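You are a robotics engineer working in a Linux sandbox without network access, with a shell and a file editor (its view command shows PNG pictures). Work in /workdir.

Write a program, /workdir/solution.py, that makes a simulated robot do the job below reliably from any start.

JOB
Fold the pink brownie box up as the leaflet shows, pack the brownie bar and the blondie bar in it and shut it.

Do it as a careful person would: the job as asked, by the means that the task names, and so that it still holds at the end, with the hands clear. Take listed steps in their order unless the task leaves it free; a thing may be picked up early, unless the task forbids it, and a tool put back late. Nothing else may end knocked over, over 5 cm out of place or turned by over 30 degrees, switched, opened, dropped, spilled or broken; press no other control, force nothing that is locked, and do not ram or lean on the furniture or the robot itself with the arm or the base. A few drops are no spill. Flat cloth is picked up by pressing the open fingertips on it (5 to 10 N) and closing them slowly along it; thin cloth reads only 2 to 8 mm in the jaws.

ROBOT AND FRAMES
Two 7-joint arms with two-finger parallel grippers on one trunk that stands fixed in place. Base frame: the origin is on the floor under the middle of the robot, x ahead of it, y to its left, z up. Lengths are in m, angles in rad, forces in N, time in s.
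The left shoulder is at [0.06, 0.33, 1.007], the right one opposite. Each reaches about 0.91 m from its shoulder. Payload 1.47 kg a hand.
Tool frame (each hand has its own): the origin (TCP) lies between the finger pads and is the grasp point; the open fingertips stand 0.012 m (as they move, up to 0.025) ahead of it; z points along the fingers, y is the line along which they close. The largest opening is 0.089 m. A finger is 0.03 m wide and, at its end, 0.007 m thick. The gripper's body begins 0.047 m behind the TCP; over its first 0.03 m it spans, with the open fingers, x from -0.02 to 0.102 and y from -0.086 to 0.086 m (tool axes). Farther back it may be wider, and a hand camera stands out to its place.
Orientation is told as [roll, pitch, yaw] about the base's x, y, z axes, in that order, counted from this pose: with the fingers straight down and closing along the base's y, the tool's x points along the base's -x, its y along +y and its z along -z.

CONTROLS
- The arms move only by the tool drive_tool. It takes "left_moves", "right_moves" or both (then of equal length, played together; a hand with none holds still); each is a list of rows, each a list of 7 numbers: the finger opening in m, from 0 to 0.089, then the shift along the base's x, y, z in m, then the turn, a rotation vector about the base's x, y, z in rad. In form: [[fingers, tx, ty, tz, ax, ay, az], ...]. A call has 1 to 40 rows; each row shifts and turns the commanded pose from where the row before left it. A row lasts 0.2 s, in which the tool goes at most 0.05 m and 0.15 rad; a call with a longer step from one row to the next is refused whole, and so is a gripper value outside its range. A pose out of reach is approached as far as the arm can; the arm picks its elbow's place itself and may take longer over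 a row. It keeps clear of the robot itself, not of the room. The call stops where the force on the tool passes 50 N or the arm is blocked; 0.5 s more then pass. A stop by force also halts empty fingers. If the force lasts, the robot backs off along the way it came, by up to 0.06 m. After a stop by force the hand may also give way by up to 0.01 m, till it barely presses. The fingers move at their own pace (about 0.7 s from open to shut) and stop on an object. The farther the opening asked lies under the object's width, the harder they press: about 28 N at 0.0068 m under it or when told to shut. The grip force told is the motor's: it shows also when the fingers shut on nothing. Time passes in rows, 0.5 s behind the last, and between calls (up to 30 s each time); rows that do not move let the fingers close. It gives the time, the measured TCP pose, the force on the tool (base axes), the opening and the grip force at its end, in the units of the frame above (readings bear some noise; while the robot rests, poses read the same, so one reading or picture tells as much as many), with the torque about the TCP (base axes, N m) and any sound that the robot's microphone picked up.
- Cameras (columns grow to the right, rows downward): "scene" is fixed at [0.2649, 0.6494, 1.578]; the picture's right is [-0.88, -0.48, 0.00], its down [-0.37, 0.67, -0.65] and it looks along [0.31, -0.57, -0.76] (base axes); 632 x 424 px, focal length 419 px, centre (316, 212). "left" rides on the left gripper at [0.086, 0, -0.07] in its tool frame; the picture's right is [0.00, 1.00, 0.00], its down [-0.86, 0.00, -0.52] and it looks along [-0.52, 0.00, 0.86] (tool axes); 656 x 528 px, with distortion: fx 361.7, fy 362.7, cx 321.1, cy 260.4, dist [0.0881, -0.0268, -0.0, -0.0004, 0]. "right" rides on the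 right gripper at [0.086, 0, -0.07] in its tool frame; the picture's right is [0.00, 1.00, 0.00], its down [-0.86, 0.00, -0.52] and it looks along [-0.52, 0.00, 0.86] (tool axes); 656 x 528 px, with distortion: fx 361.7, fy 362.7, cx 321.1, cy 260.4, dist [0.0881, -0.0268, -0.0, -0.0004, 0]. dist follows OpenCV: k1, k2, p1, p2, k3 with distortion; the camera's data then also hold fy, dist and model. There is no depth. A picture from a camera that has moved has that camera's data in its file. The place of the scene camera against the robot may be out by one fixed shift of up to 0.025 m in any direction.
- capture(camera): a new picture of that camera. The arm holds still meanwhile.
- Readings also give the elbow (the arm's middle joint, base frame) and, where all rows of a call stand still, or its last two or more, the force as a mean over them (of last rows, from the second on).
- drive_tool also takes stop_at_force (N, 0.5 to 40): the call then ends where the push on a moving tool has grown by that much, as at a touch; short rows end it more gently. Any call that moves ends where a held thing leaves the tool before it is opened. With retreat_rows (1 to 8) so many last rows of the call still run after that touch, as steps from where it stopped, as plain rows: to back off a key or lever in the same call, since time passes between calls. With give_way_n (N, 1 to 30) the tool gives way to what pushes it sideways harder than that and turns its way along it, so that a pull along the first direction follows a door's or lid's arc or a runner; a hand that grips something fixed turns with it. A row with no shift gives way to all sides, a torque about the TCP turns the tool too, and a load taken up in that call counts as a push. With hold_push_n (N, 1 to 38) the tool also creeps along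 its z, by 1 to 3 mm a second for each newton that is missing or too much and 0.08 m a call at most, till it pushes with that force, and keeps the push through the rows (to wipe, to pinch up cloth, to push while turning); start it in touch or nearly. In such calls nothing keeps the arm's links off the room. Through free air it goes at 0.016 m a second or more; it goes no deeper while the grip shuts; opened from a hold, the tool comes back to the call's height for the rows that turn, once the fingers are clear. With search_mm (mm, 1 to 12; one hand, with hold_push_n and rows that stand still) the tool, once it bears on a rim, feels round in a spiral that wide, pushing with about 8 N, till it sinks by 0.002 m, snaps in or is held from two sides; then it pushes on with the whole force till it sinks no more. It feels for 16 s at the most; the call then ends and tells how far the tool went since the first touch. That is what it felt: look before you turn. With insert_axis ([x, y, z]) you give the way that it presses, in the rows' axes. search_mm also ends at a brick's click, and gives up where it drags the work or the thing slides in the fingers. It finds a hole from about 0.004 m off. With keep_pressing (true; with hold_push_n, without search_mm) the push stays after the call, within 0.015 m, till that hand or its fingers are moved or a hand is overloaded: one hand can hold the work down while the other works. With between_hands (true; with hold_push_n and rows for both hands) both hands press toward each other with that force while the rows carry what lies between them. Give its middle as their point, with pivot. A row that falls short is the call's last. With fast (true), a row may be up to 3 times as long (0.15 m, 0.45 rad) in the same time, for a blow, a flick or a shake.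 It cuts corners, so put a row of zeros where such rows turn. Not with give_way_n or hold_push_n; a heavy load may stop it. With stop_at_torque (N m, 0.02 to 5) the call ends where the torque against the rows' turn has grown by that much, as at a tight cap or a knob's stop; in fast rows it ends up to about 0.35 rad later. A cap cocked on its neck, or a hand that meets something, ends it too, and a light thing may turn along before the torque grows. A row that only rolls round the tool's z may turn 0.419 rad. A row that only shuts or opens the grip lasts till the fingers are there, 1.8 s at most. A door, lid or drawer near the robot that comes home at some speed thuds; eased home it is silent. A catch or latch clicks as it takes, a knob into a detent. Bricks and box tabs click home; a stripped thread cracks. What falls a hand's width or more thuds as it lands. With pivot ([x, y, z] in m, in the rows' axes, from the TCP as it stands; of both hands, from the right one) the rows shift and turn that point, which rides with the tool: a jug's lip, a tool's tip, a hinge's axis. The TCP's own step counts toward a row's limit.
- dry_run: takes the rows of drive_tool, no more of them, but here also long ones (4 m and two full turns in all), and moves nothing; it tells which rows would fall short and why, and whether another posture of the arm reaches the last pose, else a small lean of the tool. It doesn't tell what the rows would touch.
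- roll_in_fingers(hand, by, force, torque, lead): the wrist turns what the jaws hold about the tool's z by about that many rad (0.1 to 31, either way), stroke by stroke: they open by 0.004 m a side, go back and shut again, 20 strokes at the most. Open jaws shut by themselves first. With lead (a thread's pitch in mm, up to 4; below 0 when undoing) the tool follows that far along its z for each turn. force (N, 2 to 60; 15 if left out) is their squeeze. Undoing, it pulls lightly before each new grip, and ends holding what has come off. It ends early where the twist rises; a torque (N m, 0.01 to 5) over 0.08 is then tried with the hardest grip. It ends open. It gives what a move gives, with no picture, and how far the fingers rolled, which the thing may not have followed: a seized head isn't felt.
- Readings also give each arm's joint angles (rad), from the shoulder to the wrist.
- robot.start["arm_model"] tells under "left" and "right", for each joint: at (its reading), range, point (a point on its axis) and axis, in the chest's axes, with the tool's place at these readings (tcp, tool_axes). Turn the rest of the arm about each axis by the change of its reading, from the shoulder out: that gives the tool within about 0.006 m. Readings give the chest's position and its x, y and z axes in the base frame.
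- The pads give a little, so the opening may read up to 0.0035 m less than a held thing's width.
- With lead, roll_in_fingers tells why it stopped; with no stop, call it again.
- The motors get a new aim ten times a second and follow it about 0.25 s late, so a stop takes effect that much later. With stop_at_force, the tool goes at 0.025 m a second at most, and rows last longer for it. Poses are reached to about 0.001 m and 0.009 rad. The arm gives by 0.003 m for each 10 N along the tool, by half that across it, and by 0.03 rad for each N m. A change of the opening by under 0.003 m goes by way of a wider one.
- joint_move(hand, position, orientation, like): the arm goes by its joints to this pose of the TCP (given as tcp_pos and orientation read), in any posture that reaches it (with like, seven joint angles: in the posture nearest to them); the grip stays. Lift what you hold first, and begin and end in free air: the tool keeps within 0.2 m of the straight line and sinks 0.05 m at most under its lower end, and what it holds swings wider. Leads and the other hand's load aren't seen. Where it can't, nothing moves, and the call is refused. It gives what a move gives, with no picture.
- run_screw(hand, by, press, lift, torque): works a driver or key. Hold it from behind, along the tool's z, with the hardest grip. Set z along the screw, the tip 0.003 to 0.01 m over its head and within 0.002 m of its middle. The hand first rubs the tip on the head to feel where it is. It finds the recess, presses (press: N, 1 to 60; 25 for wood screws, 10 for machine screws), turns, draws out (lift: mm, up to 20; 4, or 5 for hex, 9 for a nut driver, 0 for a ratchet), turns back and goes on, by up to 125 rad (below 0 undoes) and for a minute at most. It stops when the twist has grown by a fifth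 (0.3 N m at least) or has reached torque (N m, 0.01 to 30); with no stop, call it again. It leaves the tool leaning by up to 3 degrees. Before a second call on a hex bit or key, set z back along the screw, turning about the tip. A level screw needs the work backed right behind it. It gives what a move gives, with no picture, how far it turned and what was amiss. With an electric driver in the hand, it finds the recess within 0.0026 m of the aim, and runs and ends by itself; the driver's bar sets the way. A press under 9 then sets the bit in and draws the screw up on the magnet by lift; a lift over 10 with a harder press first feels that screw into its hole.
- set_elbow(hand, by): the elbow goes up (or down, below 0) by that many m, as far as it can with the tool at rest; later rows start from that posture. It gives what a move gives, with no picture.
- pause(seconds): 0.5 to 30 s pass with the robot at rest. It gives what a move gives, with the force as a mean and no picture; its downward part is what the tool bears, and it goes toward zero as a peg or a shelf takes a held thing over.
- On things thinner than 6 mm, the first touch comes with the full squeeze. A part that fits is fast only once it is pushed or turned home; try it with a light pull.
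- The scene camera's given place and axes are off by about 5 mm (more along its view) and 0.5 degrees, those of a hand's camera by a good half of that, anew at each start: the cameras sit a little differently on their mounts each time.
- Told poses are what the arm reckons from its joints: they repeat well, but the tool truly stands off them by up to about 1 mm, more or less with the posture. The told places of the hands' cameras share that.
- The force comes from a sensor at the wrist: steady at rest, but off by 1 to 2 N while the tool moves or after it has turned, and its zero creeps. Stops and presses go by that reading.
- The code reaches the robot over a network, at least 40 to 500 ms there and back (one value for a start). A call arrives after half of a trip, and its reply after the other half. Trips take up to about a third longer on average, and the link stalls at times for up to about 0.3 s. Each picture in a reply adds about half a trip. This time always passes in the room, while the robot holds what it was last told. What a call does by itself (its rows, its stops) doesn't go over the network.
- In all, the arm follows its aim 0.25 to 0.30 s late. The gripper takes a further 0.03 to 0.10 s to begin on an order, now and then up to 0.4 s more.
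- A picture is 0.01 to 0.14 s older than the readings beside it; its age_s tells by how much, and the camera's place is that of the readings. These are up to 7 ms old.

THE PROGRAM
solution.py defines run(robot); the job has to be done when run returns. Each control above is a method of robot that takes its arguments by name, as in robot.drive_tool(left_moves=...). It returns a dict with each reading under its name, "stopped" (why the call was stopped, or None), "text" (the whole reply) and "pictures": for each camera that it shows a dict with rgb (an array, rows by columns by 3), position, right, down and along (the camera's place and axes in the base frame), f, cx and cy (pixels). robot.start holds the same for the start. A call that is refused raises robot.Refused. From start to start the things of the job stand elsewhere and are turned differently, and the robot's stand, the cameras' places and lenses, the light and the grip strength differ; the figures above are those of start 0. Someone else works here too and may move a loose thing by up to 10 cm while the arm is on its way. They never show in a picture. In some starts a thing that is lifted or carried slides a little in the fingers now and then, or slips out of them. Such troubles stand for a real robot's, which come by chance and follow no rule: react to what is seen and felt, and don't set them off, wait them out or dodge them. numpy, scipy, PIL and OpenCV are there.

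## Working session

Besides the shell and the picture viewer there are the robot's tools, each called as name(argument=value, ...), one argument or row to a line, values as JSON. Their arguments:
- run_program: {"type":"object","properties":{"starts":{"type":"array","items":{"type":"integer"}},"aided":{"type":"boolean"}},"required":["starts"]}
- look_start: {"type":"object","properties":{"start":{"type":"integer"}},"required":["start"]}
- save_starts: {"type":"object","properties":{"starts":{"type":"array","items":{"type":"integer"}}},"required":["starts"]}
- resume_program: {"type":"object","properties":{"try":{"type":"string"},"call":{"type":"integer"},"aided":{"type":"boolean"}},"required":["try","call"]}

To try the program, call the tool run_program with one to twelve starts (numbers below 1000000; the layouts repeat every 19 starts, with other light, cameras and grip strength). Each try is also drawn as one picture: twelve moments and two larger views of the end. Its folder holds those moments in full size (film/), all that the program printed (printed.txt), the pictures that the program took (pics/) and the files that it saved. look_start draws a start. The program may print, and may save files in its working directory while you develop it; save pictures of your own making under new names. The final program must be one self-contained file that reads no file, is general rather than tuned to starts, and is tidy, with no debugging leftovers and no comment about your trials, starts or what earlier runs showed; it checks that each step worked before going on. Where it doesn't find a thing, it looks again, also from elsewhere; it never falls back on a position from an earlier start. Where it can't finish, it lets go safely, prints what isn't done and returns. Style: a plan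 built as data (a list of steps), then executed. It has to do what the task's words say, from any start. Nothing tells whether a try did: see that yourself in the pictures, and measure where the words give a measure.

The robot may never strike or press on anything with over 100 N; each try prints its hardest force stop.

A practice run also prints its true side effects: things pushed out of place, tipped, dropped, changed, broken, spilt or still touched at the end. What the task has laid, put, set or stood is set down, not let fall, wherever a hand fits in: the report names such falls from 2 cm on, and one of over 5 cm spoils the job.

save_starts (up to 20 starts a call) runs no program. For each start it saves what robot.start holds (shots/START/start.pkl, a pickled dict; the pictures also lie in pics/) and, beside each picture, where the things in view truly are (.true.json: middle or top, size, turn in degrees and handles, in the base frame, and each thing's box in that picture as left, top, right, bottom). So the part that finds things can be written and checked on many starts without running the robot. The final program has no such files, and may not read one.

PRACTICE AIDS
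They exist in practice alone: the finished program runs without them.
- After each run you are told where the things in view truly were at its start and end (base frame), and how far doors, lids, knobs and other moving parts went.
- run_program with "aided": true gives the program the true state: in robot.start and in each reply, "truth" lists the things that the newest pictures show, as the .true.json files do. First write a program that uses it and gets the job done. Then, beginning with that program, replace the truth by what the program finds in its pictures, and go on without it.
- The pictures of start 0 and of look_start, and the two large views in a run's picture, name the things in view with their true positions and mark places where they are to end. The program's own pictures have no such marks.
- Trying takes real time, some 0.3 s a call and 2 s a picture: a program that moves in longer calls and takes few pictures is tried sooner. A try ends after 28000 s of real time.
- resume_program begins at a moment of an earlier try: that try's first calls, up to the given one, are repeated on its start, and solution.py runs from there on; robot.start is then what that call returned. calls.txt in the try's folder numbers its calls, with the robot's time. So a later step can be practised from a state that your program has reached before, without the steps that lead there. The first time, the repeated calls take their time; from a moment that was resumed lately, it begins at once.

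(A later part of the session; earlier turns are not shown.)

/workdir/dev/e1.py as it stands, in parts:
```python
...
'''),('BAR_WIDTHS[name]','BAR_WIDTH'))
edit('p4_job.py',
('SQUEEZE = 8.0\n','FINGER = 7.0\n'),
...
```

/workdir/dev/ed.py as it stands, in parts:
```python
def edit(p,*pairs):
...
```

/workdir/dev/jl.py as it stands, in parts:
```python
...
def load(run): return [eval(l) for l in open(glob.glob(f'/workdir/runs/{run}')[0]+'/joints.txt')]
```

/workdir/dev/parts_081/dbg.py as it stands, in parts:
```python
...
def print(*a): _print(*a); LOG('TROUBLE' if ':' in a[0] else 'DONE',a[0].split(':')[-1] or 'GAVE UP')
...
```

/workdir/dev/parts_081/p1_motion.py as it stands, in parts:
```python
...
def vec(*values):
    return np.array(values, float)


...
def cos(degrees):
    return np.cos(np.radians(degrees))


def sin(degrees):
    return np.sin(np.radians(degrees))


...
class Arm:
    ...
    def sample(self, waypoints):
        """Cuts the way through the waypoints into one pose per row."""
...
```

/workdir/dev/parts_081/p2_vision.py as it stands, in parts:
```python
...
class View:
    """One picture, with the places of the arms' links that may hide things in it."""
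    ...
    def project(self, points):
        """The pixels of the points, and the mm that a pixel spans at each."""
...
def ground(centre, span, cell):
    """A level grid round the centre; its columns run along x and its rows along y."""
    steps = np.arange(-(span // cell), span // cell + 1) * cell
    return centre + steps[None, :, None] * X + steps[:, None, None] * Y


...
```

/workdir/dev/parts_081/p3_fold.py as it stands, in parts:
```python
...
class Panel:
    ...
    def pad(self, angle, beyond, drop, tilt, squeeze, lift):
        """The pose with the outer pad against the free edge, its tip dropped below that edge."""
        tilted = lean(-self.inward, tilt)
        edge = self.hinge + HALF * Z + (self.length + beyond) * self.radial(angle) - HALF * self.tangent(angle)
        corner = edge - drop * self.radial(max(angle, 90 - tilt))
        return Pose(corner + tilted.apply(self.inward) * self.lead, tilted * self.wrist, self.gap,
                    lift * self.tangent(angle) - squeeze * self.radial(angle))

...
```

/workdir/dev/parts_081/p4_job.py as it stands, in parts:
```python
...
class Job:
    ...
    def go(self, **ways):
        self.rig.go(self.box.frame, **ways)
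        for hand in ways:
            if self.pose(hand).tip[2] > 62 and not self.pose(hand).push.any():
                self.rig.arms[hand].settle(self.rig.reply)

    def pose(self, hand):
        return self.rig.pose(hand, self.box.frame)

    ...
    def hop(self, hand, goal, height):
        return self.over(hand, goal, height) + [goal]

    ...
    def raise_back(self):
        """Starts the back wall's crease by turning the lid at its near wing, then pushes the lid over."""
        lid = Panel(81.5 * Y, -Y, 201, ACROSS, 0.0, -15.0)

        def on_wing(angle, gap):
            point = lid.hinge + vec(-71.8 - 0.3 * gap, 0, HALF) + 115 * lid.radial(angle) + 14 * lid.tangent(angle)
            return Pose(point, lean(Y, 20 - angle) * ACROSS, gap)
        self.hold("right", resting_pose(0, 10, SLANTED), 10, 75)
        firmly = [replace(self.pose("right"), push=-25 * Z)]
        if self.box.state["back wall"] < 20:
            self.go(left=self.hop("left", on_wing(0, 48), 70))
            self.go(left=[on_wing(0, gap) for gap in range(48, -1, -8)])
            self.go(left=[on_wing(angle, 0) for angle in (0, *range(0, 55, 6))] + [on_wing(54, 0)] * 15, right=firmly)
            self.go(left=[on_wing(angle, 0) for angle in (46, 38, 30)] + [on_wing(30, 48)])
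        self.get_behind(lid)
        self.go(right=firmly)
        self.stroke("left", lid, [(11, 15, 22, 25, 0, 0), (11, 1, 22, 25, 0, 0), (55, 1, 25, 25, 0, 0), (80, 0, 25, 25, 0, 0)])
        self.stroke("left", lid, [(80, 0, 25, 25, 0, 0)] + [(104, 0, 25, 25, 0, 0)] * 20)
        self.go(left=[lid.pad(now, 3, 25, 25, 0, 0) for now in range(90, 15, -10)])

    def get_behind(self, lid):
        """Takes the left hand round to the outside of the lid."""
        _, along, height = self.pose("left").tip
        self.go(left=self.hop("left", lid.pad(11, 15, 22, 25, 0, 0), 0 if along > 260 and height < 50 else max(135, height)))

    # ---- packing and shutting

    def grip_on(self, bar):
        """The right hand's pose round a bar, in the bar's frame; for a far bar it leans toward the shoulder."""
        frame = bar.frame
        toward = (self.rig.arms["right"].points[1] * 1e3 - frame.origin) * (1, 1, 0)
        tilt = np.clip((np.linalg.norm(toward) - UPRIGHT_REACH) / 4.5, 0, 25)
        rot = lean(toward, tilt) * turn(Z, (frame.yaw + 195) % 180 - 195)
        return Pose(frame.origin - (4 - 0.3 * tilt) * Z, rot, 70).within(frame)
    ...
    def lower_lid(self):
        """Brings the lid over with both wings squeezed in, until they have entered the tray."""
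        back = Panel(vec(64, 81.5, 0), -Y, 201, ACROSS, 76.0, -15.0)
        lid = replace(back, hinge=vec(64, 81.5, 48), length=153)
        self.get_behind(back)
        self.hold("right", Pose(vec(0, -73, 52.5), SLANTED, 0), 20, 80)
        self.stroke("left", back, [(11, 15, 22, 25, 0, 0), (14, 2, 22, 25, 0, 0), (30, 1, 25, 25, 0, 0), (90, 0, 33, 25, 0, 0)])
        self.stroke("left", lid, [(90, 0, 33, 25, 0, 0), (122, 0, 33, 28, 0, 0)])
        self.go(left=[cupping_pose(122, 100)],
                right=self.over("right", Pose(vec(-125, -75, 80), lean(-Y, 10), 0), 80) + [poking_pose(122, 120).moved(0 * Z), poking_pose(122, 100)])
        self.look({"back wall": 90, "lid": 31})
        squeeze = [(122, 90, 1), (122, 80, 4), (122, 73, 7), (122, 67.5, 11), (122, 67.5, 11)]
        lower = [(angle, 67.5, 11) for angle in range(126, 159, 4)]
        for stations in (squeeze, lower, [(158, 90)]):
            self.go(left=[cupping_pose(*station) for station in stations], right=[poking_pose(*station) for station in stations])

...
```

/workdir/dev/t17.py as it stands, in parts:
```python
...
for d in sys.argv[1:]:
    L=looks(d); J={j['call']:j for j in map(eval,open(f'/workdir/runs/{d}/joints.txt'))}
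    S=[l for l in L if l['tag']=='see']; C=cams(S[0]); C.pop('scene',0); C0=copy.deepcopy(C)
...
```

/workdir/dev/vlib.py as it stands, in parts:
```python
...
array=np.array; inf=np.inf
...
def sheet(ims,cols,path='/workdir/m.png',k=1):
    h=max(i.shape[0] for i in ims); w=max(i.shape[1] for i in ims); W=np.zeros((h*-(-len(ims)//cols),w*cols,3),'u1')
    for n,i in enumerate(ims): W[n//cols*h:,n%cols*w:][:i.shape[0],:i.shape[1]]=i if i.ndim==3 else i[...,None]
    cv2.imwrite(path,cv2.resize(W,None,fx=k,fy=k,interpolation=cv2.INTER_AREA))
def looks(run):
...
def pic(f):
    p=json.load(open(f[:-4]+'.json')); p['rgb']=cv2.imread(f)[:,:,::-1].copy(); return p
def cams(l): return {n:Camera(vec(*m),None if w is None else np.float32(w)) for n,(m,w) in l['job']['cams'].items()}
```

```bash
cd /workdir/dev; cat > /tmp/b.py <<'E'
from vlib import *
ims=[]; seen=set()
for r in sorted(glob.glob('/workdir/runs/081_*')+glob.glob('/workdir/runs/078_*'),key=lambda r:int(r.split('start')[-1])%19):
    n=int(r.split('start')[-1]); L=looks(r.split('/')[-1]); S=[l for l in L if l['tag']=='survey' and 'left' in l['files']]
    C=cams(L[8]); plane=ground(vec(560,450,784),400,3.0); acc=np.zeros(plane.shape,np.float32)
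    for l in S:
        p=pic(l['files']['left']); v=View(C['left'],p,l['links']); px,sc=v.project(plane); px[sc<0.1]=-50
        acc=np.maximum(acc,sample(p['rgb'][:,:,::-1].astype('f4'),px))
    im=np.ascontiguousarray(acc.astype('u1'))
    for d in map(eval,open(r+'/joints.txt')):
        x,y,z=np.array(d['left_tcp_pos'])*1e3
        R=Rotation.from_euler('xyz',d['left_orientation']); c=vec(x,y,z)+R.apply([-110,0,60])
        if z<900:
            cv2.circle(im,(int((x-560)/3+133),int((y-450)/3+133)),1,(255,0,0),-1); cv2.circle(im,(int((c[0]-560)/3+133),int((c[1]-450)/3+133)),1,(0,255,0),-1)
    im=np.ascontiguousarray(im[::-1]); cv2.line(im,(0,133-50//3),(266,133-50//3),(0,0,255),1)
    ims.append(cv2.putText(im,f"{n} L{n%19}",(5,20),0,.6,(0,0,255),2))
sheet(ims,6,k=0.9)
E
python3 - < /tmp/b.py
```

```text
(no output)
```

View /workdir/m.png

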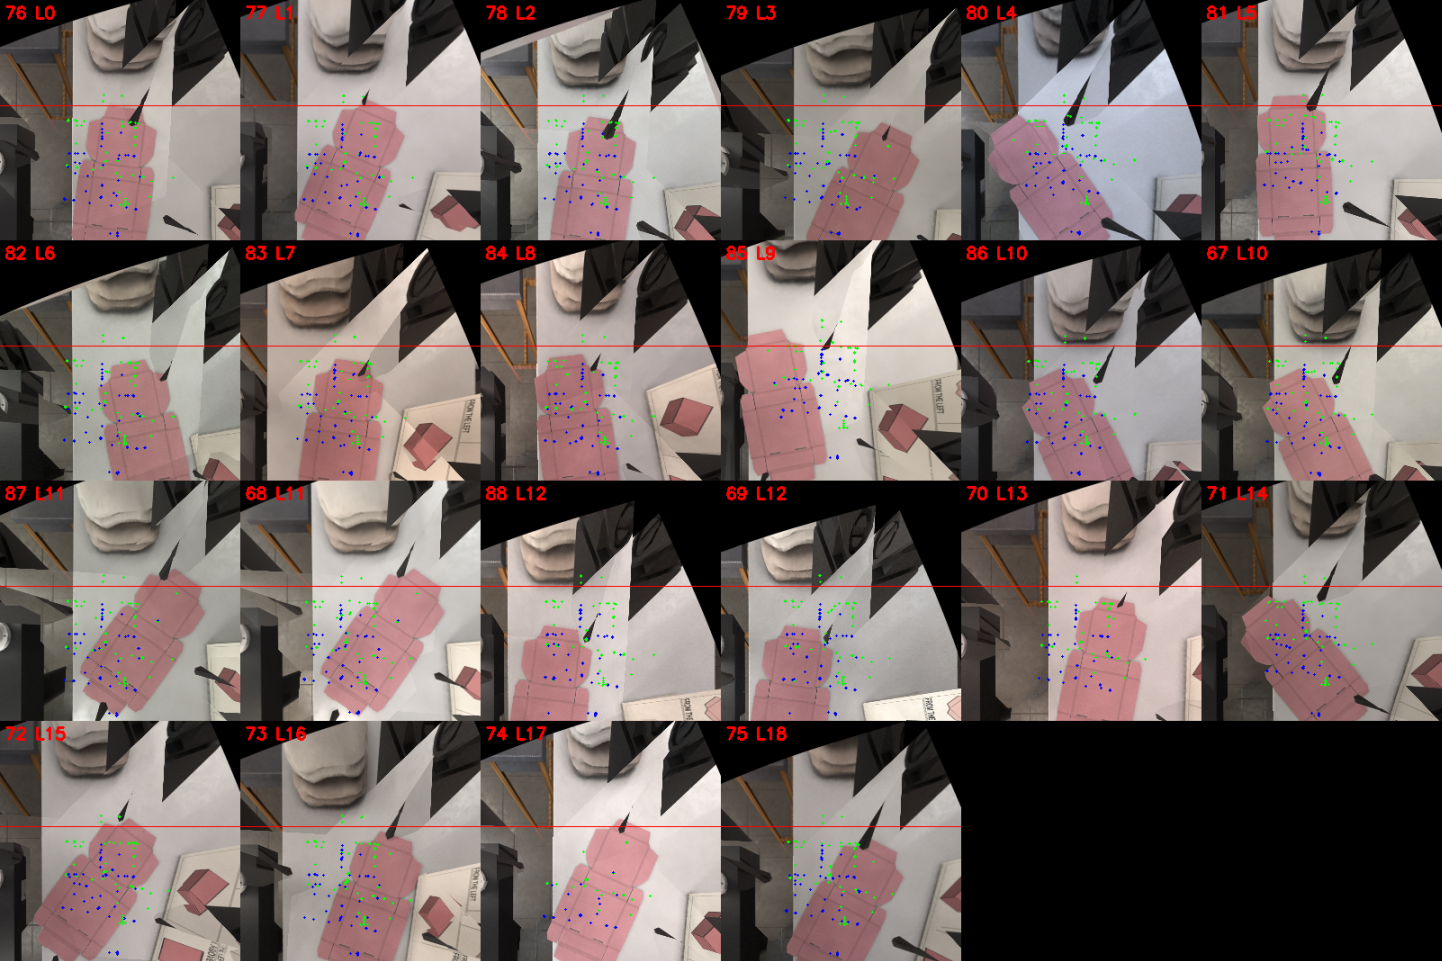

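```bash
cd /workdir/runs; for r in 081_start86 078_start67 081_start88 078_start69 081_start80; do grep -h get_behind $r/log.txt | cut -c1-100; done; awk '/STEP 14 /,/STEP 15 /' 081_start86/log.txt | cut -c1-150;  awk '/STEP 17 /,/xxx/' 081_start86/log.txt | cut -c1-150; awk '/STEP 14 /,/STEP 15 /' 054_start46/log.txt | cut -c1-150; cd ../dev; cat all.sh; ls; wc -l fake*.py
```

```text
395 #213 get_behind l[0.8 297.6 15.9]g0 F[-0 -2 3] rF[-2 -0 21]
477 #262 get_behind l[67.2 295.7 19.5]g76 F[2 -7 8]
398 #212 get_behind l[0.7 298.2 16]g0 F[-0 -4 6] rF[-0 2 20]
475 #261 get_behind l[67.7 296.6 20.3]g76 F[4 -5 7]
386 #184 get_behind l[1.4 299.6 17.2]g0 F[-3 -4 6] rF[0 1 19]
473 #232 get_behind l[63.4 298.6 14.3]g76 F[-2 -2 1]
415 #210 get_behind l[1.4 299.4 17.1]g0 F[1 -2 5] rF[-0 -0 21]
495 #257 get_behind l[63.6 298.7 14.8]g76 F[1 0 -1]
442 #206 get_behind l[-0.3 297.9 15.3]g0 F[-1 -3 4] rF[0 1 19]
527 #254 get_behind l[63.9 298.6 15]g76 F[-1 -3 3]
STEP 14 fold the back wall up
375 #205 hold r[-0.9 10.7 75.9]g0 F[-1 -0 0]
  SEE at[490.9 100.5 784.7]-2.0 {}  [(253, 259), (253, 259)]
377 #208 hold r[-0.8 9.9 2.9]g0 F[-2 -1 8]
382 #209 raise_back l[-86.3 196.8 14.4]g48 F[1 -0 -0] rF[-2 -1 8]
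384 #210 raise_back l[-70.4 195.8 17.6]g3 F[-0 -2 7] rF[-2 -0 8]
390 #211 raise_back l[-72.1 138 101.4]g3 F[-0 1 -3] r[-1 10.3 2.3]g0 F[-2 -0 21]
392 #212 raise_back l[-86.7 173.6 70.5]g48 F[0 -0 -0] rF[-2 -1 21]
395 #213 get_behind l[0.8 297.6 15.9]g0 F[-0 -2 3] rF[-2 -0 21]
396 #214 raise_back r[-0.9 10.2 2.3]g0 F[-2 -0 21]
400 #215 stroke l[0.1 126.8 168.4]g0 F[0 0 -1] r[-0.9 10.2 2.3]g0 F[-2 -0 21]
405 #216 stroke l[0.1 53.8 165.8]g0 F[0 1 0] r[-0.8 10.2 2.3]g0 F[-2 -0 21]
408 #217 raise_back l[0.5 276.4 40.7]g0 F[1 -0 -0] rF[-2 -1 22]
  SEE at[491.9 103.8 784.7]-2.8 {'back wall': 42, 'lid': 8}  [(114, 115), (114, 115), (118, 118), (28, 132)]
STEP 15 pack the brownie bar
STEP 17 lower the lid with its wings inside
477 #262 get_behind l[67.2 295.7 19.5]g76 F[2 -7 8]
479 #263 hold r[0.2 -72.7 79.6]g0 F[-1 -0 0]
  SEE at[491.4 100.2 784.7]-2.5 {}  [(199, 219), (199, 219)]
481 #266 hold r[0.5 -72.2 50.4]g0 F[-2 0 17]
485 #267 stroke l[64.3 96.4 163.4]g76 F[0 0 -0] r[0.5 -72.7 50.4]g0 F[-1 1 16]
487 #268 stroke l[63.5 32.8 145.1]g76 F[1 0 -0] r[0.5 -72.7 50.3]g0 F[-1 1 16]
490 #269 lower_lid l[65.4 23.6 139.6]g76 F[0 -0 0] r[-113.8 3.4 129.9]g0 F[-0 -0 0]
  SEE at[492.2 100.4 784.7]-2.9 {'back wall': 91, 'lid': 31}  [(215, 225), (214, 224)]
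493 #272 lower_lid l[33.7 24.1 140]g78 F[13 -0 -1] r[-81.7 3.9 129.4]g0 F[-12 -1 2]
496 #273 lower_lid l[33.3 -18.4 88.9]g78 F[11 0 -0] r[-81.2 -29.8 66.6]g0 F[-12 -0 1]
498 #275 lower_lid l[55.3 -18 88.1]g76 F[0 -0 -0] r[-105 -28.5 69.3]g0 F[-1 -0 1]
  SEE at[497.9  98.4 784.7]-2.2 {'back wall': 91, 'lid': 67, 'near wing': 90, 'far wing': 81}  [(279, 300), (285, 309), (220, 324), (218, 320)]
STEP 18 tuck the flap in and shut the lid
503 #278 shut_lid l[54.2 -21 72.8]g76 F[-0 -1 0] r[-1.2 -105.2 56.7]g0 F[-1 -0 1]
505 #279 shut_lid r[0.3 -76.1 56.8]g0 F[-1 -1 0]
507 #280 shut_lid l[53.8 -23.6 60.8]g76 F[0 -1 2] r[0.4 -79.8 56.5]g0 F[-1 -1 0]
508 #281 shut_lid r[0.5 -130.7 80.3]g0 F[-2 0 1]
509 #282 shut_lid l[53.6 -23.9 50.9]g76 F[-0 -1 0]
510 #283 shut_lid l[54.7 -23.8 41.9]g76 F[0 -0 1]
510 #284 shut_lid l[54 -24.1 38.7]g76 F[1 -1 2]
512 #285 rise l[53.3 -23.5 109.6]g76 F[0 -1 -1] r[-0.1 -130 110.1]g0 F[-1 0 1]
513 #286 park r[-20.3 -129.8 170.5]g60 F[-1 1 1]
517 #288 park l[0.1 169.5 224.4]g60 F[-0 -1 -0]
  SEE at[498.   97.7 784.7]-2.1 {'back wall': 86, 'lid': 92, 'near wing': 90, 'far wing': 90}  [(323, 330), (323, 330), (287, 314), (289, 315)]
DONE done
STEP 14 fold the back wall up
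390 #188 hold r[-0.8 10.7 76.1]g0 F[-0 -0 0]
  SEE at[489.5 100.6 783.9]-1.7 ERR[-2.6 -0.3  0.1]-0.3 {}  [(254, 257), (254, 257)]
393 #191 hold r[-0.8 10.8 3.7]g0 F[-1 -1 9]
397 #192 raise_back l[-86.3 197.9 14.5]g48 F[-3 -5 1] rF[-1 -1 9]
399 #193 raise_back l[-69.3 197.9 18.6]g3 F[-3 -5 8] rF[-0 1 8] LW=88
405 #194 raise_back l[-72.2 141.1 101.6]g3 F[-3 -1 2] r[-1.5 11.5 3.1]g0 F[-1 2 22] BW=48 LID=5
408 #195 raise_back l[-86.5 174.9 69.8]g48 F[-2 -4 1] rF[-1 1 22] BW=16 LID=-1 LW=51
411 #196 get_behind l[-0 299.6 13.3]g0 F[-3 -4 0] rF[-1 1 22]
412 #197 raise_back r[-1.4 11.1 3.1]g0 F[-1 1 22]
416 #198 stroke l[0.2 128.5 167.6]g0 F[-3 -4 0] r[-1.4 11.1 3.1]g0 F[-0 1 22] BW=73 LID=10
422 #199 stroke l[-0 55.6 165.9]g0 F[-2 -4 1] r[-1.4 11 3.1]g0 F[-1 1 22] BW=91 LID=18
425 #200 raise_back l[-0.7 278.3 40.2]g0 F[-2 -4 1] rF[-1 1 22] BW=41 LID=6
  SEE at[490.4 101.9 783.9]-1.5 ERR[-1.8  0.2  0.1]-0.7 {'back wall': 42, 'lid': 8}  [(117, 119), (117, 119), (117, 118), (27, 132)]
STEP 15 pack the brownie bar
export OMP_NUM_THREADS=1 OPENBLAS_NUM_THREADS=1; cd /workdir/dev; (python3 reach.py 'range(0,10)' $1 > /tmp/a.txt 2>&1 &  python3 reach.py 'range(10,19)' $1 >/tmp/b.txt 2>&1; wait; cat /tmp/a.txt /tmp/b.txt) | sed 's/\[\[.*\]\]//' | awk 'NF>2'
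a.txt
all.sh
armgap.py
b.txt
base0.py
base1.py
brief.py
cam.py
clear.py
col.py
e1.py
ed.py
fake.py
final.sh
fitk.py
g.py
gv.py
gw.py
gx.py
gy.py
gz.py
jl.py
kin.py
layouts.pkl
lk.sh
log.sh
lq.py
m1.py
m2.py
m3.py
main.py
maps.py
mk.py
mont.py
offs.py
ortho.py
parts
parts_041
parts_043
parts_043b
parts_044
parts_049
parts_050
parts_054
parts_062
parts_078
parts_081
q.py
reach.py
t1.py
t10.py
t11.py
t12.py
t13.py
t14.py
t14s.py
t15.py
t16.py
t17.py
t18.py
t2.py
t3.py
t4.py
t5.py
t6.py
t7.py
t8.py
t9.py
vlib.py
46 fake.py
```

```bash
cd /workdir/runs; python3 - <<'E'
from numpy import array,inf
import numpy as np,glob
class Frame:
    def __init__(s,**k): pass
np.set_printoptions(precision=1,suppress=True,linewidth=200)
for r in sorted(glob.glob('054_*4*')[:5]+glob.glob('078_*7[125]')+glob.glob('081_*')):
    L=[eval(l) for l in open(r+'/joints.txt')]
    o=[]
    for i,d in enumerate(L):
        if d['tag']=='get_behind':
            e=np.array(d['left_tcp_pos'])*1e3-d['cmd']['left'][0]
            o.append(f"e{e.round().astype(int)} F{(np.array(d['left_wrist_force'])-L[i-1]['left_wrist_force']).round().astype(int)} T{np.array(d['left_ft_torque'])}"); q=np.array(d['left_joint angles'])
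    if o: print(r[:3],r[9:],*o,q)
E
```

```text
054 41 e[-1  0  0] F[0 0 0] T[-0.1  0.1 -0. ] e[0 0 0] F[0 0 0] T[-0.   0.1 -0. ] [-0.2  0.5 -0.1  1.9  0.5  1.   0.9]
054 42 e[0 1 0] F[0 0 0] T[-0.5 -0.2  0.2] e[0 1 0] F[0 0 0] T[-0.4 -0.2  0.2] [-0.7  0.5  0.4  1.9  0.3  0.9  1. ]
054 44 e[0 0 1] F[1 1 0] T[ 0.  -0.4  0.2] e[ 1 -1  0] F[1 0 0] T[ 0.1 -0.3  0.1] [-0.5  0.5  0.2  1.9  0.4  1.   1. ]
054 47 e[1 0 1] F[0 0 0] T[ 0.1  0.1 -0.1] e[0 0 0] F[0 0 0] T[ 0.1  0.1 -0. ] [-0.8  0.5  0.4  1.9  0.2  1.   1. ]
054 48 e[ 1 -1  1] F[ 0 -2  3] T[ 0.7 -0.   0. ] e[ 3 -4  4] F[ 0 -7 11] T[1.7 0.1 0.1] [-0.   0.4 -0.3  1.9  0.6  1.   0.9]
078 71 e[0 0 0] F[ 0 -1  2] T[-0.1 -0.8  0.4] e[ 0  1 -1] F[ 0 -1  1] T[-0.  -0.8  0.3] [ 0.   0.5 -0.4  1.9  0.7  1.1  0.8]
078 72 e[0 1 0] F[ 1  0 -1] T[-0.1  0.1 -0.1] e[0 0 0] F[0 0 0] T[-0.1  0.1 -0.1] [-0.   0.5 -0.3  1.9  0.7  1.   0.8]
078 75 e[0 0 0] F[-1 -1  0] T[-0.1  0.2 -0.1] e[0 0 0] F[0 0 0] T[ 0.   0.2 -0.1] [ 0.   0.5 -0.4  1.9  0.7  1.1  0.8]
081 76 e[0 0 0] F[-2 -2 -1] T[ 0.4 -1.1  0.5] e[ 1  0 -1] F[-1 -1 -1] T[ 0.5 -1.1  0.5] [-0.1  0.5 -0.3  1.9  0.6  1.   0.8]
081 77 e[ 0  0 -1] F[ 0  0 -2] T[-0.7 -0.4  0.2] e[0 0 0] F[ 0  1 -1] T[-0.7 -0.4  0.2] [ 0.   0.5 -0.4  1.9  0.7  1.1  0.8]
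081 78 e[0 0 0] F[0 0 0] T[-0.  -0.1  0.1] e[0 0 0] F[-1  0  0] T[-0.1 -0.2  0.1] [ 0.   0.5 -0.4  1.9  0.7  1.1  0.8]
081 79 e[-1  0  0] F[1 0 0] T[ 0.2  0.  -0. ] e[0 0 0] F[1 0 0] T[ 0.2  0.  -0. ] [-0.1  0.5 -0.2  1.9  0.6  1.   0.8]
081 80 e[0 0 0] F[-1  0  0] T[ 0.7 -0.2  0.2] e[0 0 0] F[0 0 0] T[ 0.7 -0.1  0.2] [ 0.   0.5 -0.4  1.9  0.7  1.1  0.8]
081 81 e[0 0 0] F[0 0 0] T[ 0.1 -0.1 -0. ] e[0 0 0] F[0 0 0] T[ 0.1 -0.  -0. ] [ 0.   0.5 -0.4  1.9  0.7  1.1  0.8]
081 82 e[0 0 1] F[0 0 0] T[0. 0. 0.] e[0 0 0] F[0 0 0] T[-0.   0.1 -0. ] [ 0.   0.5 -0.3  1.9  0.7  1.1  0.8]
081 83 e[1 0 0] F[-1  0  1] T[ 0.  -0.1  0.1] e[0 0 0] F[0 0 0] T[-0. -0.  0.] [ 0.1  0.4 -0.4  2.   0.7  1.   0.8]
081 84 e[0 0 1] F[0 0 0] T[-0.  -0.1  0.1] e[0 0 0] F[0 0 0] T[ 0.  -0.1  0.1] [ 0.   0.5 -0.4  1.9  0.7  1.1  0.8]
081 86 e[ 1 -1  1] F[ 0 -1  3] T[ 0.4 -0.1  0. ] e[ 3 -3  5] F[ 2 -6  8] T[ 1.2  0.1 -0.1] [ 0.   0.5 -0.3  1.9  0.6  1.   0.9]
081 87 e[0 0 0] F[1 0 0] T[-0.   0.1 -0. ] e[-1  0  0] F[0 0 0] T[-0.  0. -0.] [-0.1  0.5 -0.3  1.9  0.6  1.   0.8]
081 88 e[1 1 3] F[ 1 -2  6] T[ 1.2 -0.4  0.2] e[-1  0 -1] F[ 1  0 -1] T[ 0.3 -0.3  0.2] [ 0.   0.5 -0.4  1.9  0.7  1.1  0.8]
```

```bash
cd /workdir/dev; cat > touch.py <<'E'
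# touch.py globs : readings that differ from the same call in the other runs
from numpy import array,inf
import numpy as np,glob,sys,collections,re
class Frame:
    def __init__(s,**k): pass
np.set_printoptions(precision=1,suppress=True,linewidth=200)
D=collections.defaultdict(list)
for r in sorted(sum((glob.glob('/workdir/runs/'+g+'_*') for g in sys.argv[1:]),[])):
    step={};s=0
    for l in open(r+'/log.txt'):
        if l.startswith('STEP'): s=int(l.split()[1])
        if l.startswith('TROUBLE'): s=-1
        m=re.match(r'\d+ #(\d+)',l)
        if m: step[int(m[1])]=s
    n=collections.Counter(); L=[eval(l) for l in open(r+'/joints.txt')]
    for p,d in zip(L,L[1:]):
        k=(step[d['call']],d['tag']); n[k]+=1
        if k[0]<0: continue
        for h in('left','right'):
            D[k+(n[k],h)].append((r.split('start')[-1],d['call'],array(d[h+'_tcp_pos'])*1e3-d['cmd'][h][0],array(d[h+'_wrist_force'])-p[h+'_wrist_force'],array(d[h+'_ft_torque'])-p[h+'_ft_torque']))
for k,v in sorted(D.items()):
    if len(v)<5: continue
    e,f,t=(np.median([x[i] for x in v],axis=0) for i in(2,3,4))
    for x in v:
        if np.linalg.norm(x[2]-e)>2.2 and np.linalg.norm(x[4]-t)>.45: print(k,x[0],'L',int(x[0])%19,'#',x[1],x[2]-e,x[3]-f,x[4]-t)
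E
python3 touch.py 078 081 | head -40
```

```text
(9, 'seat_tabs', 4, 'right') 68 L 11 # 126 [-1.1  3.   0.4] [ -1.2   1.9 -12.7] [-0.8 -0.  -0.1]
(9, 'seat_tabs', 4, 'right') 73 L 16 # 125 [ 1.3 10.5  8.5] [ 4.6 11.9 -4.6] [-0.7  0.1 -0.2]
(9, 'seat_tabs', 7, 'right') 73 L 16 # 128 [1.3 4.1 7.8] [-4.5 -6.5  1.7] [ 0.5 -0.1  0.1]
(9, 'seat_tabs', 9, 'right') 76 L 0 # 120 [-0.7 -1.  -2.1] [0.3 0.1 1.5] [-0.   0.6  0.2]
(9, 'seat_tabs', 9, 'right') 78 L 2 # 121 [-0.9  2.4  0.3] [ 0.1 -1.4  0.6] [0.1 0.4 0.2]
(9, 'seat_tabs', 10, 'right') 73 L 16 # 131 [ -2.9  -3.7 -10.8] [ 1.3  0.9 -6.7] [-1.3  0.2 -0. ]
(14, 'get_behind', 1, 'left') 69 L 12 # 210 [1.5 0.5 2.2] [ 0.5 -2.1  5.9] [ 0.7  0.  -0.1]
(14, 'get_behind', 1, 'left') 88 L 12 # 184 [1.5 0.7 2.3] [ 1.  -1.7  5.4] [0.9 0.2 0.3]
(17, 'get_behind', 1, 'left') 67 L 10 # 261 [ 3.4 -2.5  5.7] [ 2.8 -5.4  7.5] [ 1.1  0.1 -0.4]
(17, 'get_behind', 1, 'left') 86 L 10 # 262 [ 3.  -3.4  4.8] [ 1.6 -6.4  8.2] [ 1.1  0.1 -0.2]
```

```bash
cd /workdir/runs; awk '/STEP 9 /,/TROUBLE/' 078_start73/log.txt | cut -c1-130;  awk '/STEP 9 /,/STEP 10/' 081_start79/log.txt | cut -c1-130
```

```text
STEP 9 roll the inner wall over and lock it
268 #113 press_ears l[-0.2 82.7 64.2]g88 F[0 -0 0]
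272 #115 press_ears l[-0.9 82.6 33.8]g78 F[0 0 5]
  SEE at[488.7 154.6 784. ]-9.8 {'near side': 89, 'far side': 89}  [(203, 209), (203, 209)]
280 #118 roll_inner_wall r[1.2 -59.6 48.9]g58 F[-0 -2 6] lF[-2 -0 3]
283 #119 roll_inner_wall l[-0.1 35.4 5.9]g0 F[-3 -0 13]
285 #120 roll_inner_wall r[1.5 -58.4 30.7]g46 F[0 1 12] lF[-2 1 12]
290 #121 roll_inner_wall r[1.3 -64.6 21.4]g34 F[-0 1 10] lF[-2 1 12]
292 #122 seat_tabs r[1.4 -63.8 21.7]g41 F[1 2 10] lF[-3 1 12]
293 #123 seat_tabs r[1.4 -65.7 18.3]g41 F[-1 -1 14] lF[-2 1 12]
294 #124 seat_tabs r[1.5 -65.1 18.8]g38 F[1 6 12] lF[-2 1 12]
296 #125 seat_tabs r[1.3 -65.3 19.5]g34 F[3 10 11] lF[-2 -1 12]
297 #126 seat_tabs r[0.7 -67.4 19.5]g34 F[2 12 9] lF[-2 -3 12]
298 #127 seat_tabs r[0.9 -71.1 19.8]g33 F[3 10 8] lF[-2 -3 11]
299 #128 seat_tabs r[0.7 -72.7 17.5]g33 F[-1 4 9] lF[-1 -3 12]
300 #129 seat_tabs r[0.7 -72.8 17.3]g34 F[-1 2 14] lF[-1 -3 11]
302 #130 seat_tabs r[0.8 -83.4 17.7]g64 F[-0 0 7] lF[-2 -2 11]
303 #131 seat_tabs r[-0.7 -86.1 75.4]g60 F[1 -0 1] lF[-2 -2 12]
  SEE at[486.1 163.9 784. ]-11.0 {'front wall': 85}  [(104, 165), (105, 164), (109, 160), (84, 119)]
309 #134 lock_front r[0.5 -81.1 43.3]g0 F[0 -7 24] lF[-1 -2 11]
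314 #135 lock_front r[-41.8 -82.6 42.2]g0 F[1 -8 24] lF[-0 -1 11]
318 #136 lock_front r[42.8 -83.7 41.4]g0 F[0 -7 20] lF[0 -1 10]
320 #137 lock_front l[4.6 26.5 85.7]g0 F[0 0 0] r[42.6 -75.7 80.3]g0 F[-0 0 1]
TROUBLE  the tabs did not click
STEP 9 roll the inner wall over and lock it
221 #113 press_ears l[-0.1 82.1 64.1]g89 F[-1 -1 1]
224 #114 press_ears l[-0.8 82.3 36.1]g79 F[-0 -1 9]
  SEE at[489.3 152.8 784. ]-9.4 {'near side': 93, 'far side': 90}  [(189, 209), (189, 209)]
230 #117 roll_inner_wall r[0.3 -60 46.8]g57 F[-1 -2 3] lF[-1 -2 9]
233 #118 roll_inner_wall l[-0.1 35.4 5.9]g0 F[-2 -2 12]
234 #119 roll_inner_wall r[1.2 -63.8 25.5]g41 F[-1 -4 7] lF[-1 -0 12]
239 #120 roll_inner_wall r[1.2 -68.5 16.5]g30 F[0 -1 4] lF[-1 -0 12]
240 #121 seat_tabs r[-0.6 -66.9 13.8]g37 F[-2 1 1] lF[-1 -0 13]
241 #122 seat_tabs r[0.4 -69.9 10.1]g37 F[0 1 2] lF[-2 -0 13]
243 #123 seat_tabs r[-0.6 -72 7.5]g33 F[0 1 -3] lF[-2 -0 13]
244 #124 seat_tabs r[1 -77.8 10.6]g14 F[-3 -11 3] lF[0 3 12]
245 #125 seat_tabs r[1 -77.6 11.1]g13 F[0 -3 1] lF[-1 3 13]
246 #126 seat_tabs r[-0.4 -77.8 11.5]g11 F[-0 1 -0] lF[-1 1 14]
247 #127 seat_tabs r[-0.9 -79 8.1]g9 F[-1 1 -2] lF[-1 -1 13]
248 #128 seat_tabs r[-0.8 -79 8.1]g9 F[-3 -3 1] lF[-0 -1 12]
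249 #129 seat_tabs r[-0.7 -78.9 8.1]g9 F[-3 -3 12] lF[0 -1 12]
250 #130 seat_tabs r[-0.7 -79.7 7.6]g11 F[-4 -4 12] lF[-0 -1 12]
251 #131 seat_tabs r[-0.6 -81 6.4]g14 F[-4 -5 12] lF[-0 -1 12] heard: click, click
252 #132 seat_tabs r[-0.1 -86 12.4]g60 F[-0 -0 -0] lF[-0 -0 12]
253 #133 seat_tabs r[-1.6 -86.3 73.4]g60 F[-1 -0 -1] lF[0 -1 12]
  SEE at[490.3 151.3 784. ]-9.5 {}  [(132, 137), (132, 137)]
258 #136 lock_front r[-0.6 -74.8 50.7]g0 F[-1 1 27] lF[0 -1 12]
259 #137 lock_front l[-1.6 36.9 85.2]g0 F[-1 -1 0] r[-0.6 -75.7 81.4]g0 F[-0 -1 -1]
  SEE at[489.9 153.  784. ]-9.5 {'front wall': 87}  [(215, 220), (215, 220), (215, 222), (215, 222)]
STEP 10 slide the tray to where both hands reach the lid
```

```bash
cd /workdir/dev; python3 - <<'E'
from ed import edit
edit('p4_job.py',
 (('    def get_behind(self, lid):','    # ---- packing and shutting'),'''    def get_behind(self, lid):
        """Takes the left hand round to the outside of the lid; gives the stations that bring it in under the edge."""
        _, along, height = self.pose("left").tip
        stations = [(np.clip(self.box.state["back wall"] - 15, 11, 25), beyond, 22, 8, 0, 0) for beyond in (15, 1)]
        self.go(left=self.hop("left", lid.pad(*stations[0]), 0 if along > 260 and height < 50 else max(135, height)))
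        return stations

'''),
 ('        self.get_behind(lid)\n','        under = self.get_behind(lid)\n'),
 ('[(11, 15, 22, 25, 0, 0), (11, 1, 22, 25, 0, 0), (55,','under + [(55,'),
 ('        self.get_behind(back)\n','        under = self.get_behind(back)\n'),
 ('[(11, 15, 22, 25, 0, 0), (14, 2, 22, 25, 0, 0), (30, 1, 25, 25, 0, 0), ','under + [(40, 1, 26, 25, 0, 0), '))
E
cat reach.py fake.py; python3 -c "
import pickle,numpy as np
np.set_printoptions(precision=0,suppress=True,linewidth=200)
L=pickle.load(open('layouts.pkl','rb'))
for k in (L.items() if isinstance(L,dict) else enumerate(L)): print(str(k)[:230])" | head -4
```

```text
# whole plan on the kinematic stand-in: python3 reach.py "[layouts]" [c]
from fake import *
import glob,clear
exec(''.join(open(f).read() for f in sorted(glob.glob('parts/p[0-8]*.py'))))
np.set_printoptions(precision=2,suppress=True,linewidth=200)
L=pickle.load(open('layouts.pkl','rb'))
def seq(n,parked=False):
    global track,find_blank,calibrate,find_table_edge,find_leaflet,find_bar,search
    l=L[n]; f=Fake(n); job=Job(f); Job.views=lambda s,*a:[None]*max(1,len(a))
    def track(b,v,e={},*a,**k): b.state.update(e); return True
    def find_blank(b,v): b.state.update(zip(('x','y','z','yaw'),l['box'])); return True
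    calibrate=lambda *a:None; search=lambda *a:(1,{}); find_table_edge=lambda *a:l['edge']; find_leaflet=lambda *a:l['leaflet']
    def find_bar(b,*a):
        if f.tag.startswith('0'): b.state.update(l['bars'][b.name])
        if a[1]==60: b.state.update(x=b.state['x']+(30 if b.name=='brownie' else -30),yaw=job.box.state['yaw']+90)
        return True
    Job.touch_table=lambda s:s.go(left=[resting_pose(0,40,ACROSS).moved(25*Z)])
    f.pl=[]; Rig.grips=lambda s,*a:True; Rig.force=lambda s,h,*a:np.random.randn(3)*(20,20,0)
    for i,st in enumerate(PLAN):
        f.tag=f'{i}{st.skill.__name__[-5:]}'
        if parked and i: job.park()
        st.skill(job,*st.arguments); job.box.state.update({k:v[0] for k,v in st.folds.items()})
        if 'place' in st.skill.__name__: f.pl.append(job.place.origin[:2].round().tolist())
    return f
import os; exec(os.environ.get('X',''))
for n in eval(sys.argv[1]):
    f=seq(n,'p' in sys.argv[-1]); print(n,round(f.t),f.pl,end=' ')
    E={}
    for h in f.H:
        for t,r in f.rec:
            q=r[h]['q']; m=np.minimum(q-f.K[h].lim[:,0],f.K[h].lim[:,1]-q)
            for k,c,v in(('err',r[h]['err']>1.5,r[h]['err']),('str',q[3]<.7,-q[3]*100),('j%d'%(m.argmin()+1),m.min()<.15,-m.min()*100),('elb',r[h]['P'][3,2]<1000,-r[h]['P'][3,2])):
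                if c: k=f'{t}:{h[0]}{k}'; E[k]=max(E.get(k,-9999),round(v))
    print(' '.join(f'{k}={abs(v)}' for k,v in E.items()))
    if 'q' in sys.argv[-1]:
        for h in f.H: Q=np.array([r[h]['q'] for t,r in f.rec]); print('  ',h[0],Q.min(0),Q.max(0),round(min(r[h]['P'][3,2] for t,r in f.rec)))
    if 'c' in sys.argv[-1]:
        G={}; last=None
        for t,r in f.rec:
            P=[Pose(r[h]['t']+r[h]['R'][:,2]*tip_length(r[h]['g']),Rotation.from_matrix(r[h]['R']@DOWN),r[h]['g']) for h in f.H]; k=np.r_[P[0].tip,P[1].tip]
            if np.linalg.norm(P[0].tip-P[1].tip)>260 or last is not None and np.abs(k-last).max()<6: continue
            last=k; G[t]=min(G.get(t,999),clear.gap(*P)[0])
        print({k:v for k,v in G.items() if v<40})
    if 'v' in sys.argv[-1]:
        R=[r for t,r in f.rec if t.startswith(sys.argv[2])]
        for r in R[::int(sys.argv[3])]: print(*[f"{(r[h]['t']).round()} {r[h]['q']} e{r[h]['err']:.0f}" for h in f.H])
# kinematic stand-in for the robot: min-norm IK, no contacts
import pickle,sys,numpy as np
from scipy.spatial.transform import Rotation as Rot
from kin import Kin
DOWN=np.diag([-1.,1,-1])
class Fake:
    class Refused(Exception): pass
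    def __init__(s,n=7):
        s.start=pickle.load(open(f'/workdir/shots/{n}/start.pkl','rb')); s.H=('left','right'); s.t=0
        s.K={h:Kin(s.start,h) for h in s.H}; s.q={h:s.K[h].q0.copy() for h in s.H}
        s.p={h:np.array(s.start[h+'_tcp_pos']) for h in s.H}; s.R={h:Rot.from_euler('xyz',s.start[h+'_orientation']) for h in s.H}; s.g={h:.0889 for h in s.H}
        s.rec=[]; s.tag=''; s.last={}
    def ik(s,h,n=4):
        k=s.K[h]; q=s.q[h]; G=s.R[h].as_matrix()@DOWN
        for i in range(n):
            t,R,P,A=k.fk(q); e=np.r_[s.p[h]-t,Rot.from_matrix(G@R.T).as_rotvec()]
            if np.abs(e).max()<4e-4: break
            J=np.r_[np.cross(A,t-P).T,A.T]; d=J.T@np.linalg.solve(J@J.T+1e-5*np.eye(6),e); d*=min(1,.3/np.abs(d).max())
            q=np.clip(q+d,*k.lim.T); q[3]=max(q[3],.42)
        s.q[h]=q; s.last[h]=dict(q=q,P=P*1e3,t=t*1e3,R=R,g=s.g[h]*1e3,err=np.linalg.norm(e[:3])*1e3)
    def reply(s):
        r=dict(stopped=None,text='click, click',t=s.t)
        for h in s.H: r.update({h+'_tcp_pos':list(s.p[h]),h+'_orientation':list(s.R[h].as_euler('xyz')),h+'_joint angles':list(s.q[h]),h+'_gripper_width':s.g[h],h+'_wrist_force':list(np.random.randn(3)*20),h+'_gripper_force':20})
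        return r
    def drive_tool(s,**kw):
        n=len(kw.get('left_moves') or kw['right_moves']); assert n<=40
        for i in range(n):
            for h in s.H:
                if h+'_moves' in kw:
                    r=kw[h+'_moves'][i]
                    if np.linalg.norm(r[1:4])>.05 or np.linalg.norm(r[4:])>.15 or not 0<=r[0]<=.089: raise s.Refused(f'{s.tag} {h} row {i} {r}')
                    s.g[h]=r[0]; s.p[h]=s.p[h]+r[1:4]; s.R[h]=Rot.from_rotvec(r[4:])*s.R[h]
                    if np.abs(r[1:]).max()>1e-5 or h not in s.last: s.ik(h,6)
                    else: s.last[h]=dict(s.last[h],g=r[0]*1e3)
            s.rec.append((s.tag,dict(s.last)))
        s.t+=n*.2+.7; return s.reply()
    def joint_move(s,hand,position,orientation,like):
        s.q[hand]=np.array(like,float); s.p[hand]=np.array(position); s.R[hand]=Rot.from_euler('xyz',orientation); s.ik(hand,40); s.t+=4; return s.reply()
    def set_elbow(s,hand,by):
        k=s.K[hand]
        for i in range(150):
            q=s.q[hand]; t,R,P,A=k.fk(q); n=np.linalg.svd(np.r_[np.cross(A,t-P).T,A.T])[2][-1]*.02
            d=k.fk(q+n)[2][3,2]-k.fk(q-n)[2][3,2]; q2=q+n*np.sign(d)
            if k.fk(q2)[2][3,2]<=P[3,2] or np.any(q2<k.lim[:,0]+.1) or np.any(q2>k.lim[:,1]-.1): break
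            s.q[hand]=q2; s.ik(hand)
        s.t+=1.5; return s.reply()
(0, {'box': array([536., 169., 784.,  -7.]), 'edge': 400.0, 'leaflet': np.float64(876.1050090706348), 'bars': {'brownie': {'x': np.float64(730.2135199314796), 'y': np.float64(-128.5210008592166), 'z': np.float64(802.6188025245593)
(1, {'box': array([504., 201., 784., -23.]), 'edge': 370.0, 'leaflet': np.float64(730.6540512892159), 'bars': {'brownie': {'x': np.float64(587.6285570492885), 'y': np.float64(-153.99648875377915), 'z': np.float64(798.0689852896377
(2, {'box': array([529., 132., 784.,  -9.]), 'edge': 340.0, 'leaflet': np.float64(803.8695452290539), 'bars': {'brownie': {'x': np.float64(586.3307883082201), 'y': np.float64(-223.93081303820082), 'z': np.float64(802.3975177046945
(3, {'box': array([606., 125., 784., -25.]), 'edge': 400.0, 'leaflet': np.float64(875.224629006524), 'bars': {'brownie': {'x': np.float64(674.5485367333658), 'y': np.float64(-146.1252315600576), 'z': np.float64(805.2484377497213),
```

```bash
cd /workdir/dev; python3 - <<'E'
import pickle,numpy as np
np.set_printoptions(precision=0,suppress=True,linewidth=200)
L=pickle.load(open('layouts.pkl','rb')); V=[]
for k in range(19):
    l=L[k]; b=[np.array([v['x'],v['y'],v['yaw']%180]) for v in l['bars'].values()]
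    V.append([*l['box'][[0,1,3]],l['edge'],min(l['leaflet'],900),*((b[0]+b[1])/2)])
V=np.array(V); print(V.min(0),V.max(0)); lo,hi=V.min(0)-.08*np.ptp(V,axis=0),V.max(0)+.08*np.ptp(V,axis=0)
rg=np.random.default_rng(0); n=19
while n<79:
    v=rg.multivariate_normal(V.mean(0),np.cov(V.T)*1.3)
    if (v<lo).any() or (v>hi).any(): continue
    s=rg.choice([-1,1]); a=np.radians(v[7])
    L[n]=dict(box=np.array([v[0],v[1],784,v[2]]),edge=v[3],leaflet=v[4],v=v,bars={nm:dict(x=v[5]+k*s*45*np.sin(a),y=v[6]-k*s*45*np.cos(a),z=800,yaw=v[7]) for nm,k in(('brownie',1),('blondie',-1))}); n+=1
pickle.dump(L,open('layouts.pkl','wb'))
E
sed -i 's/f=Fake(n);/f=Fake(n%19);/' reach.py; nproc; export OMP_NUM_THREADS=1 OPENBLAS_NUM_THREADS=1; time (python3 reach.py 'range(0,40)' x > /tmp/a.txt 2>&1 &  python3 reach.py 'range(40,79)' x >/tmp/b.txt 2>&1; wait); cat /tmp/a.txt /tmp/b.txt | grep "=\|Error\|Refus"
```

```text
[ 369.   38.  -36.  220.  658.  395. -250.   73.] [650. 259.  39. 450. 900. 742. -48. 154.]
2
6 400 [[490.0, 150.0], [490.0, 100.0]] 8front:rj7=13
11 400 [[490.0, 150.0], [490.0, 100.0]] 0urvey:lj7=7
12 399 [[469.0, 150.0], [469.0, 100.0]] 8front:rj7=15
32 397 [[484.0, 150.0], [490.0, 100.0]] 8front:rj7=14
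36 403 [[484.0, 150.0], [484.0, 100.0]] 8front:rj7=13
40 396 [[490.0, 165.0], [490.0, 100.0]] 8front:rj7=15
45 397 [[490.0, 150.0], [490.0, 100.0]] 8front:rj7=9
50 398 [[490.0, 150.0], [479.0, 100.0]] 8front:rj7=14
54 392 [[490.0, 150.0], [490.0, 100.0]] 8front:rj7=11
55 400 [[490.0, 150.0], [490.0, 100.0]] 8front:rj7=11
61 393 [[490.0, 150.0], [490.0, 100.0]] 8front:rj7=13
70 403 [[490.0, 180.0], [487.0, 100.0]] 0urvey:lj7=12
73 401 [[467.0, 150.0], [467.0, 100.0]] 8front:rj7=15
78 396 [[490.0, 270.0], [490.0, 170.0]] 11_wing:rerr=130 11_wing:rstr=42 11_wing:relb=991 12_wing:rstr=42 12_wing:relb=959 12_wing:rerr=198
real	1m0.793s
user	1m58.345s
sys	0m0.243s
```

```bash
cd /workdir/dev; export OMP_NUM_THREADS=1; cat /tmp/a.txt /tmp/b.txt | grep -v "100.0\]\]" | cut -c1-60; python3 -c "
import pickle,numpy as np
np.set_printoptions(precision=0,suppress=True,linewidth=200)
L=pickle.load(open('layouts.pkl','rb')); print(L[78]['v']); print(L[9]['edge'],L[9]['leaflet'],[(round(b['x']),round(b['y']),round(b['yaw'])) for b in L[9]['bars'].values()])"; for y in 140 150 160; do X="def pt(s): s.place=s.choose_place(-2,$y,((95,150,170),(-105,-60,300)),102); s.bring()
PLAN[10].skill=pt" python3 reach.py '[4]' q; done
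```

```text
9 398 [[484.0, 250.0], [484.0, 150.0]] 
23 394 [[490.0, 245.0], [490.0, 150.0]] 
33 394 [[490.0, 215.0], [490.0, 115.0]] 
59 395 [[490.0, 205.0], [490.0, 110.0]] 
67 400 [[490.0, 220.0], [490.0, 120.0]] 
69 394 [[490.0, 235.0], [490.0, 135.0]] 
76 394 [[490.0, 225.0], [490.0, 135.0]] 
77 397 [[490.0, 215.0], [490.0, 115.0]] 
78 396 [[490.0, 270.0], [490.0, 170.0]] 11_wing:rerr=130 11_
[422. 245.  25. 332. 785. 514. -32.  70.]
245.0 678.8022451913782 [(351, -58, 102), (439, -38, 102)]
4 394 [[490.0, 195.0]] 
   l [-0.14 -0.49 -0.67  1.47 -0.55  0.37 -2.56] [1.16 0.62 0.31 2.86 0.57 1.48 2.47] 1216
   r [-0.64 -0.34 -0.51  0.83 -0.68  0.14 -2.71] [ 1.03  1.23  1.26  2.33  0.28  1.43 -0.5 ] 1062
4 394 [[490.0, 195.0]] 
   l [-0.14 -0.49 -0.67  1.49 -0.56  0.37 -2.56] [1.16 0.62 0.3  2.86 0.57 1.5  2.47] 1216
   r [-0.56 -0.34 -0.51  0.71 -0.68  0.14 -2.71] [ 1.03  1.28  1.21  2.3   0.28  1.45 -0.49] 1048
4 394 [[490.0, 195.0]] 11_wing:rstr=46 12_wing:rstr=44
   l [-0.14 -0.49 -0.67  1.51 -0.57  0.37 -2.56] [1.16 0.62 0.28 2.86 0.57 1.51 2.47] 1216
   r [-0.52 -0.34 -0.51  0.44 -0.69  0.14 -2.71] [ 1.03  1.36  1.18  2.26  0.28  1.47 -0.48] 1025
```

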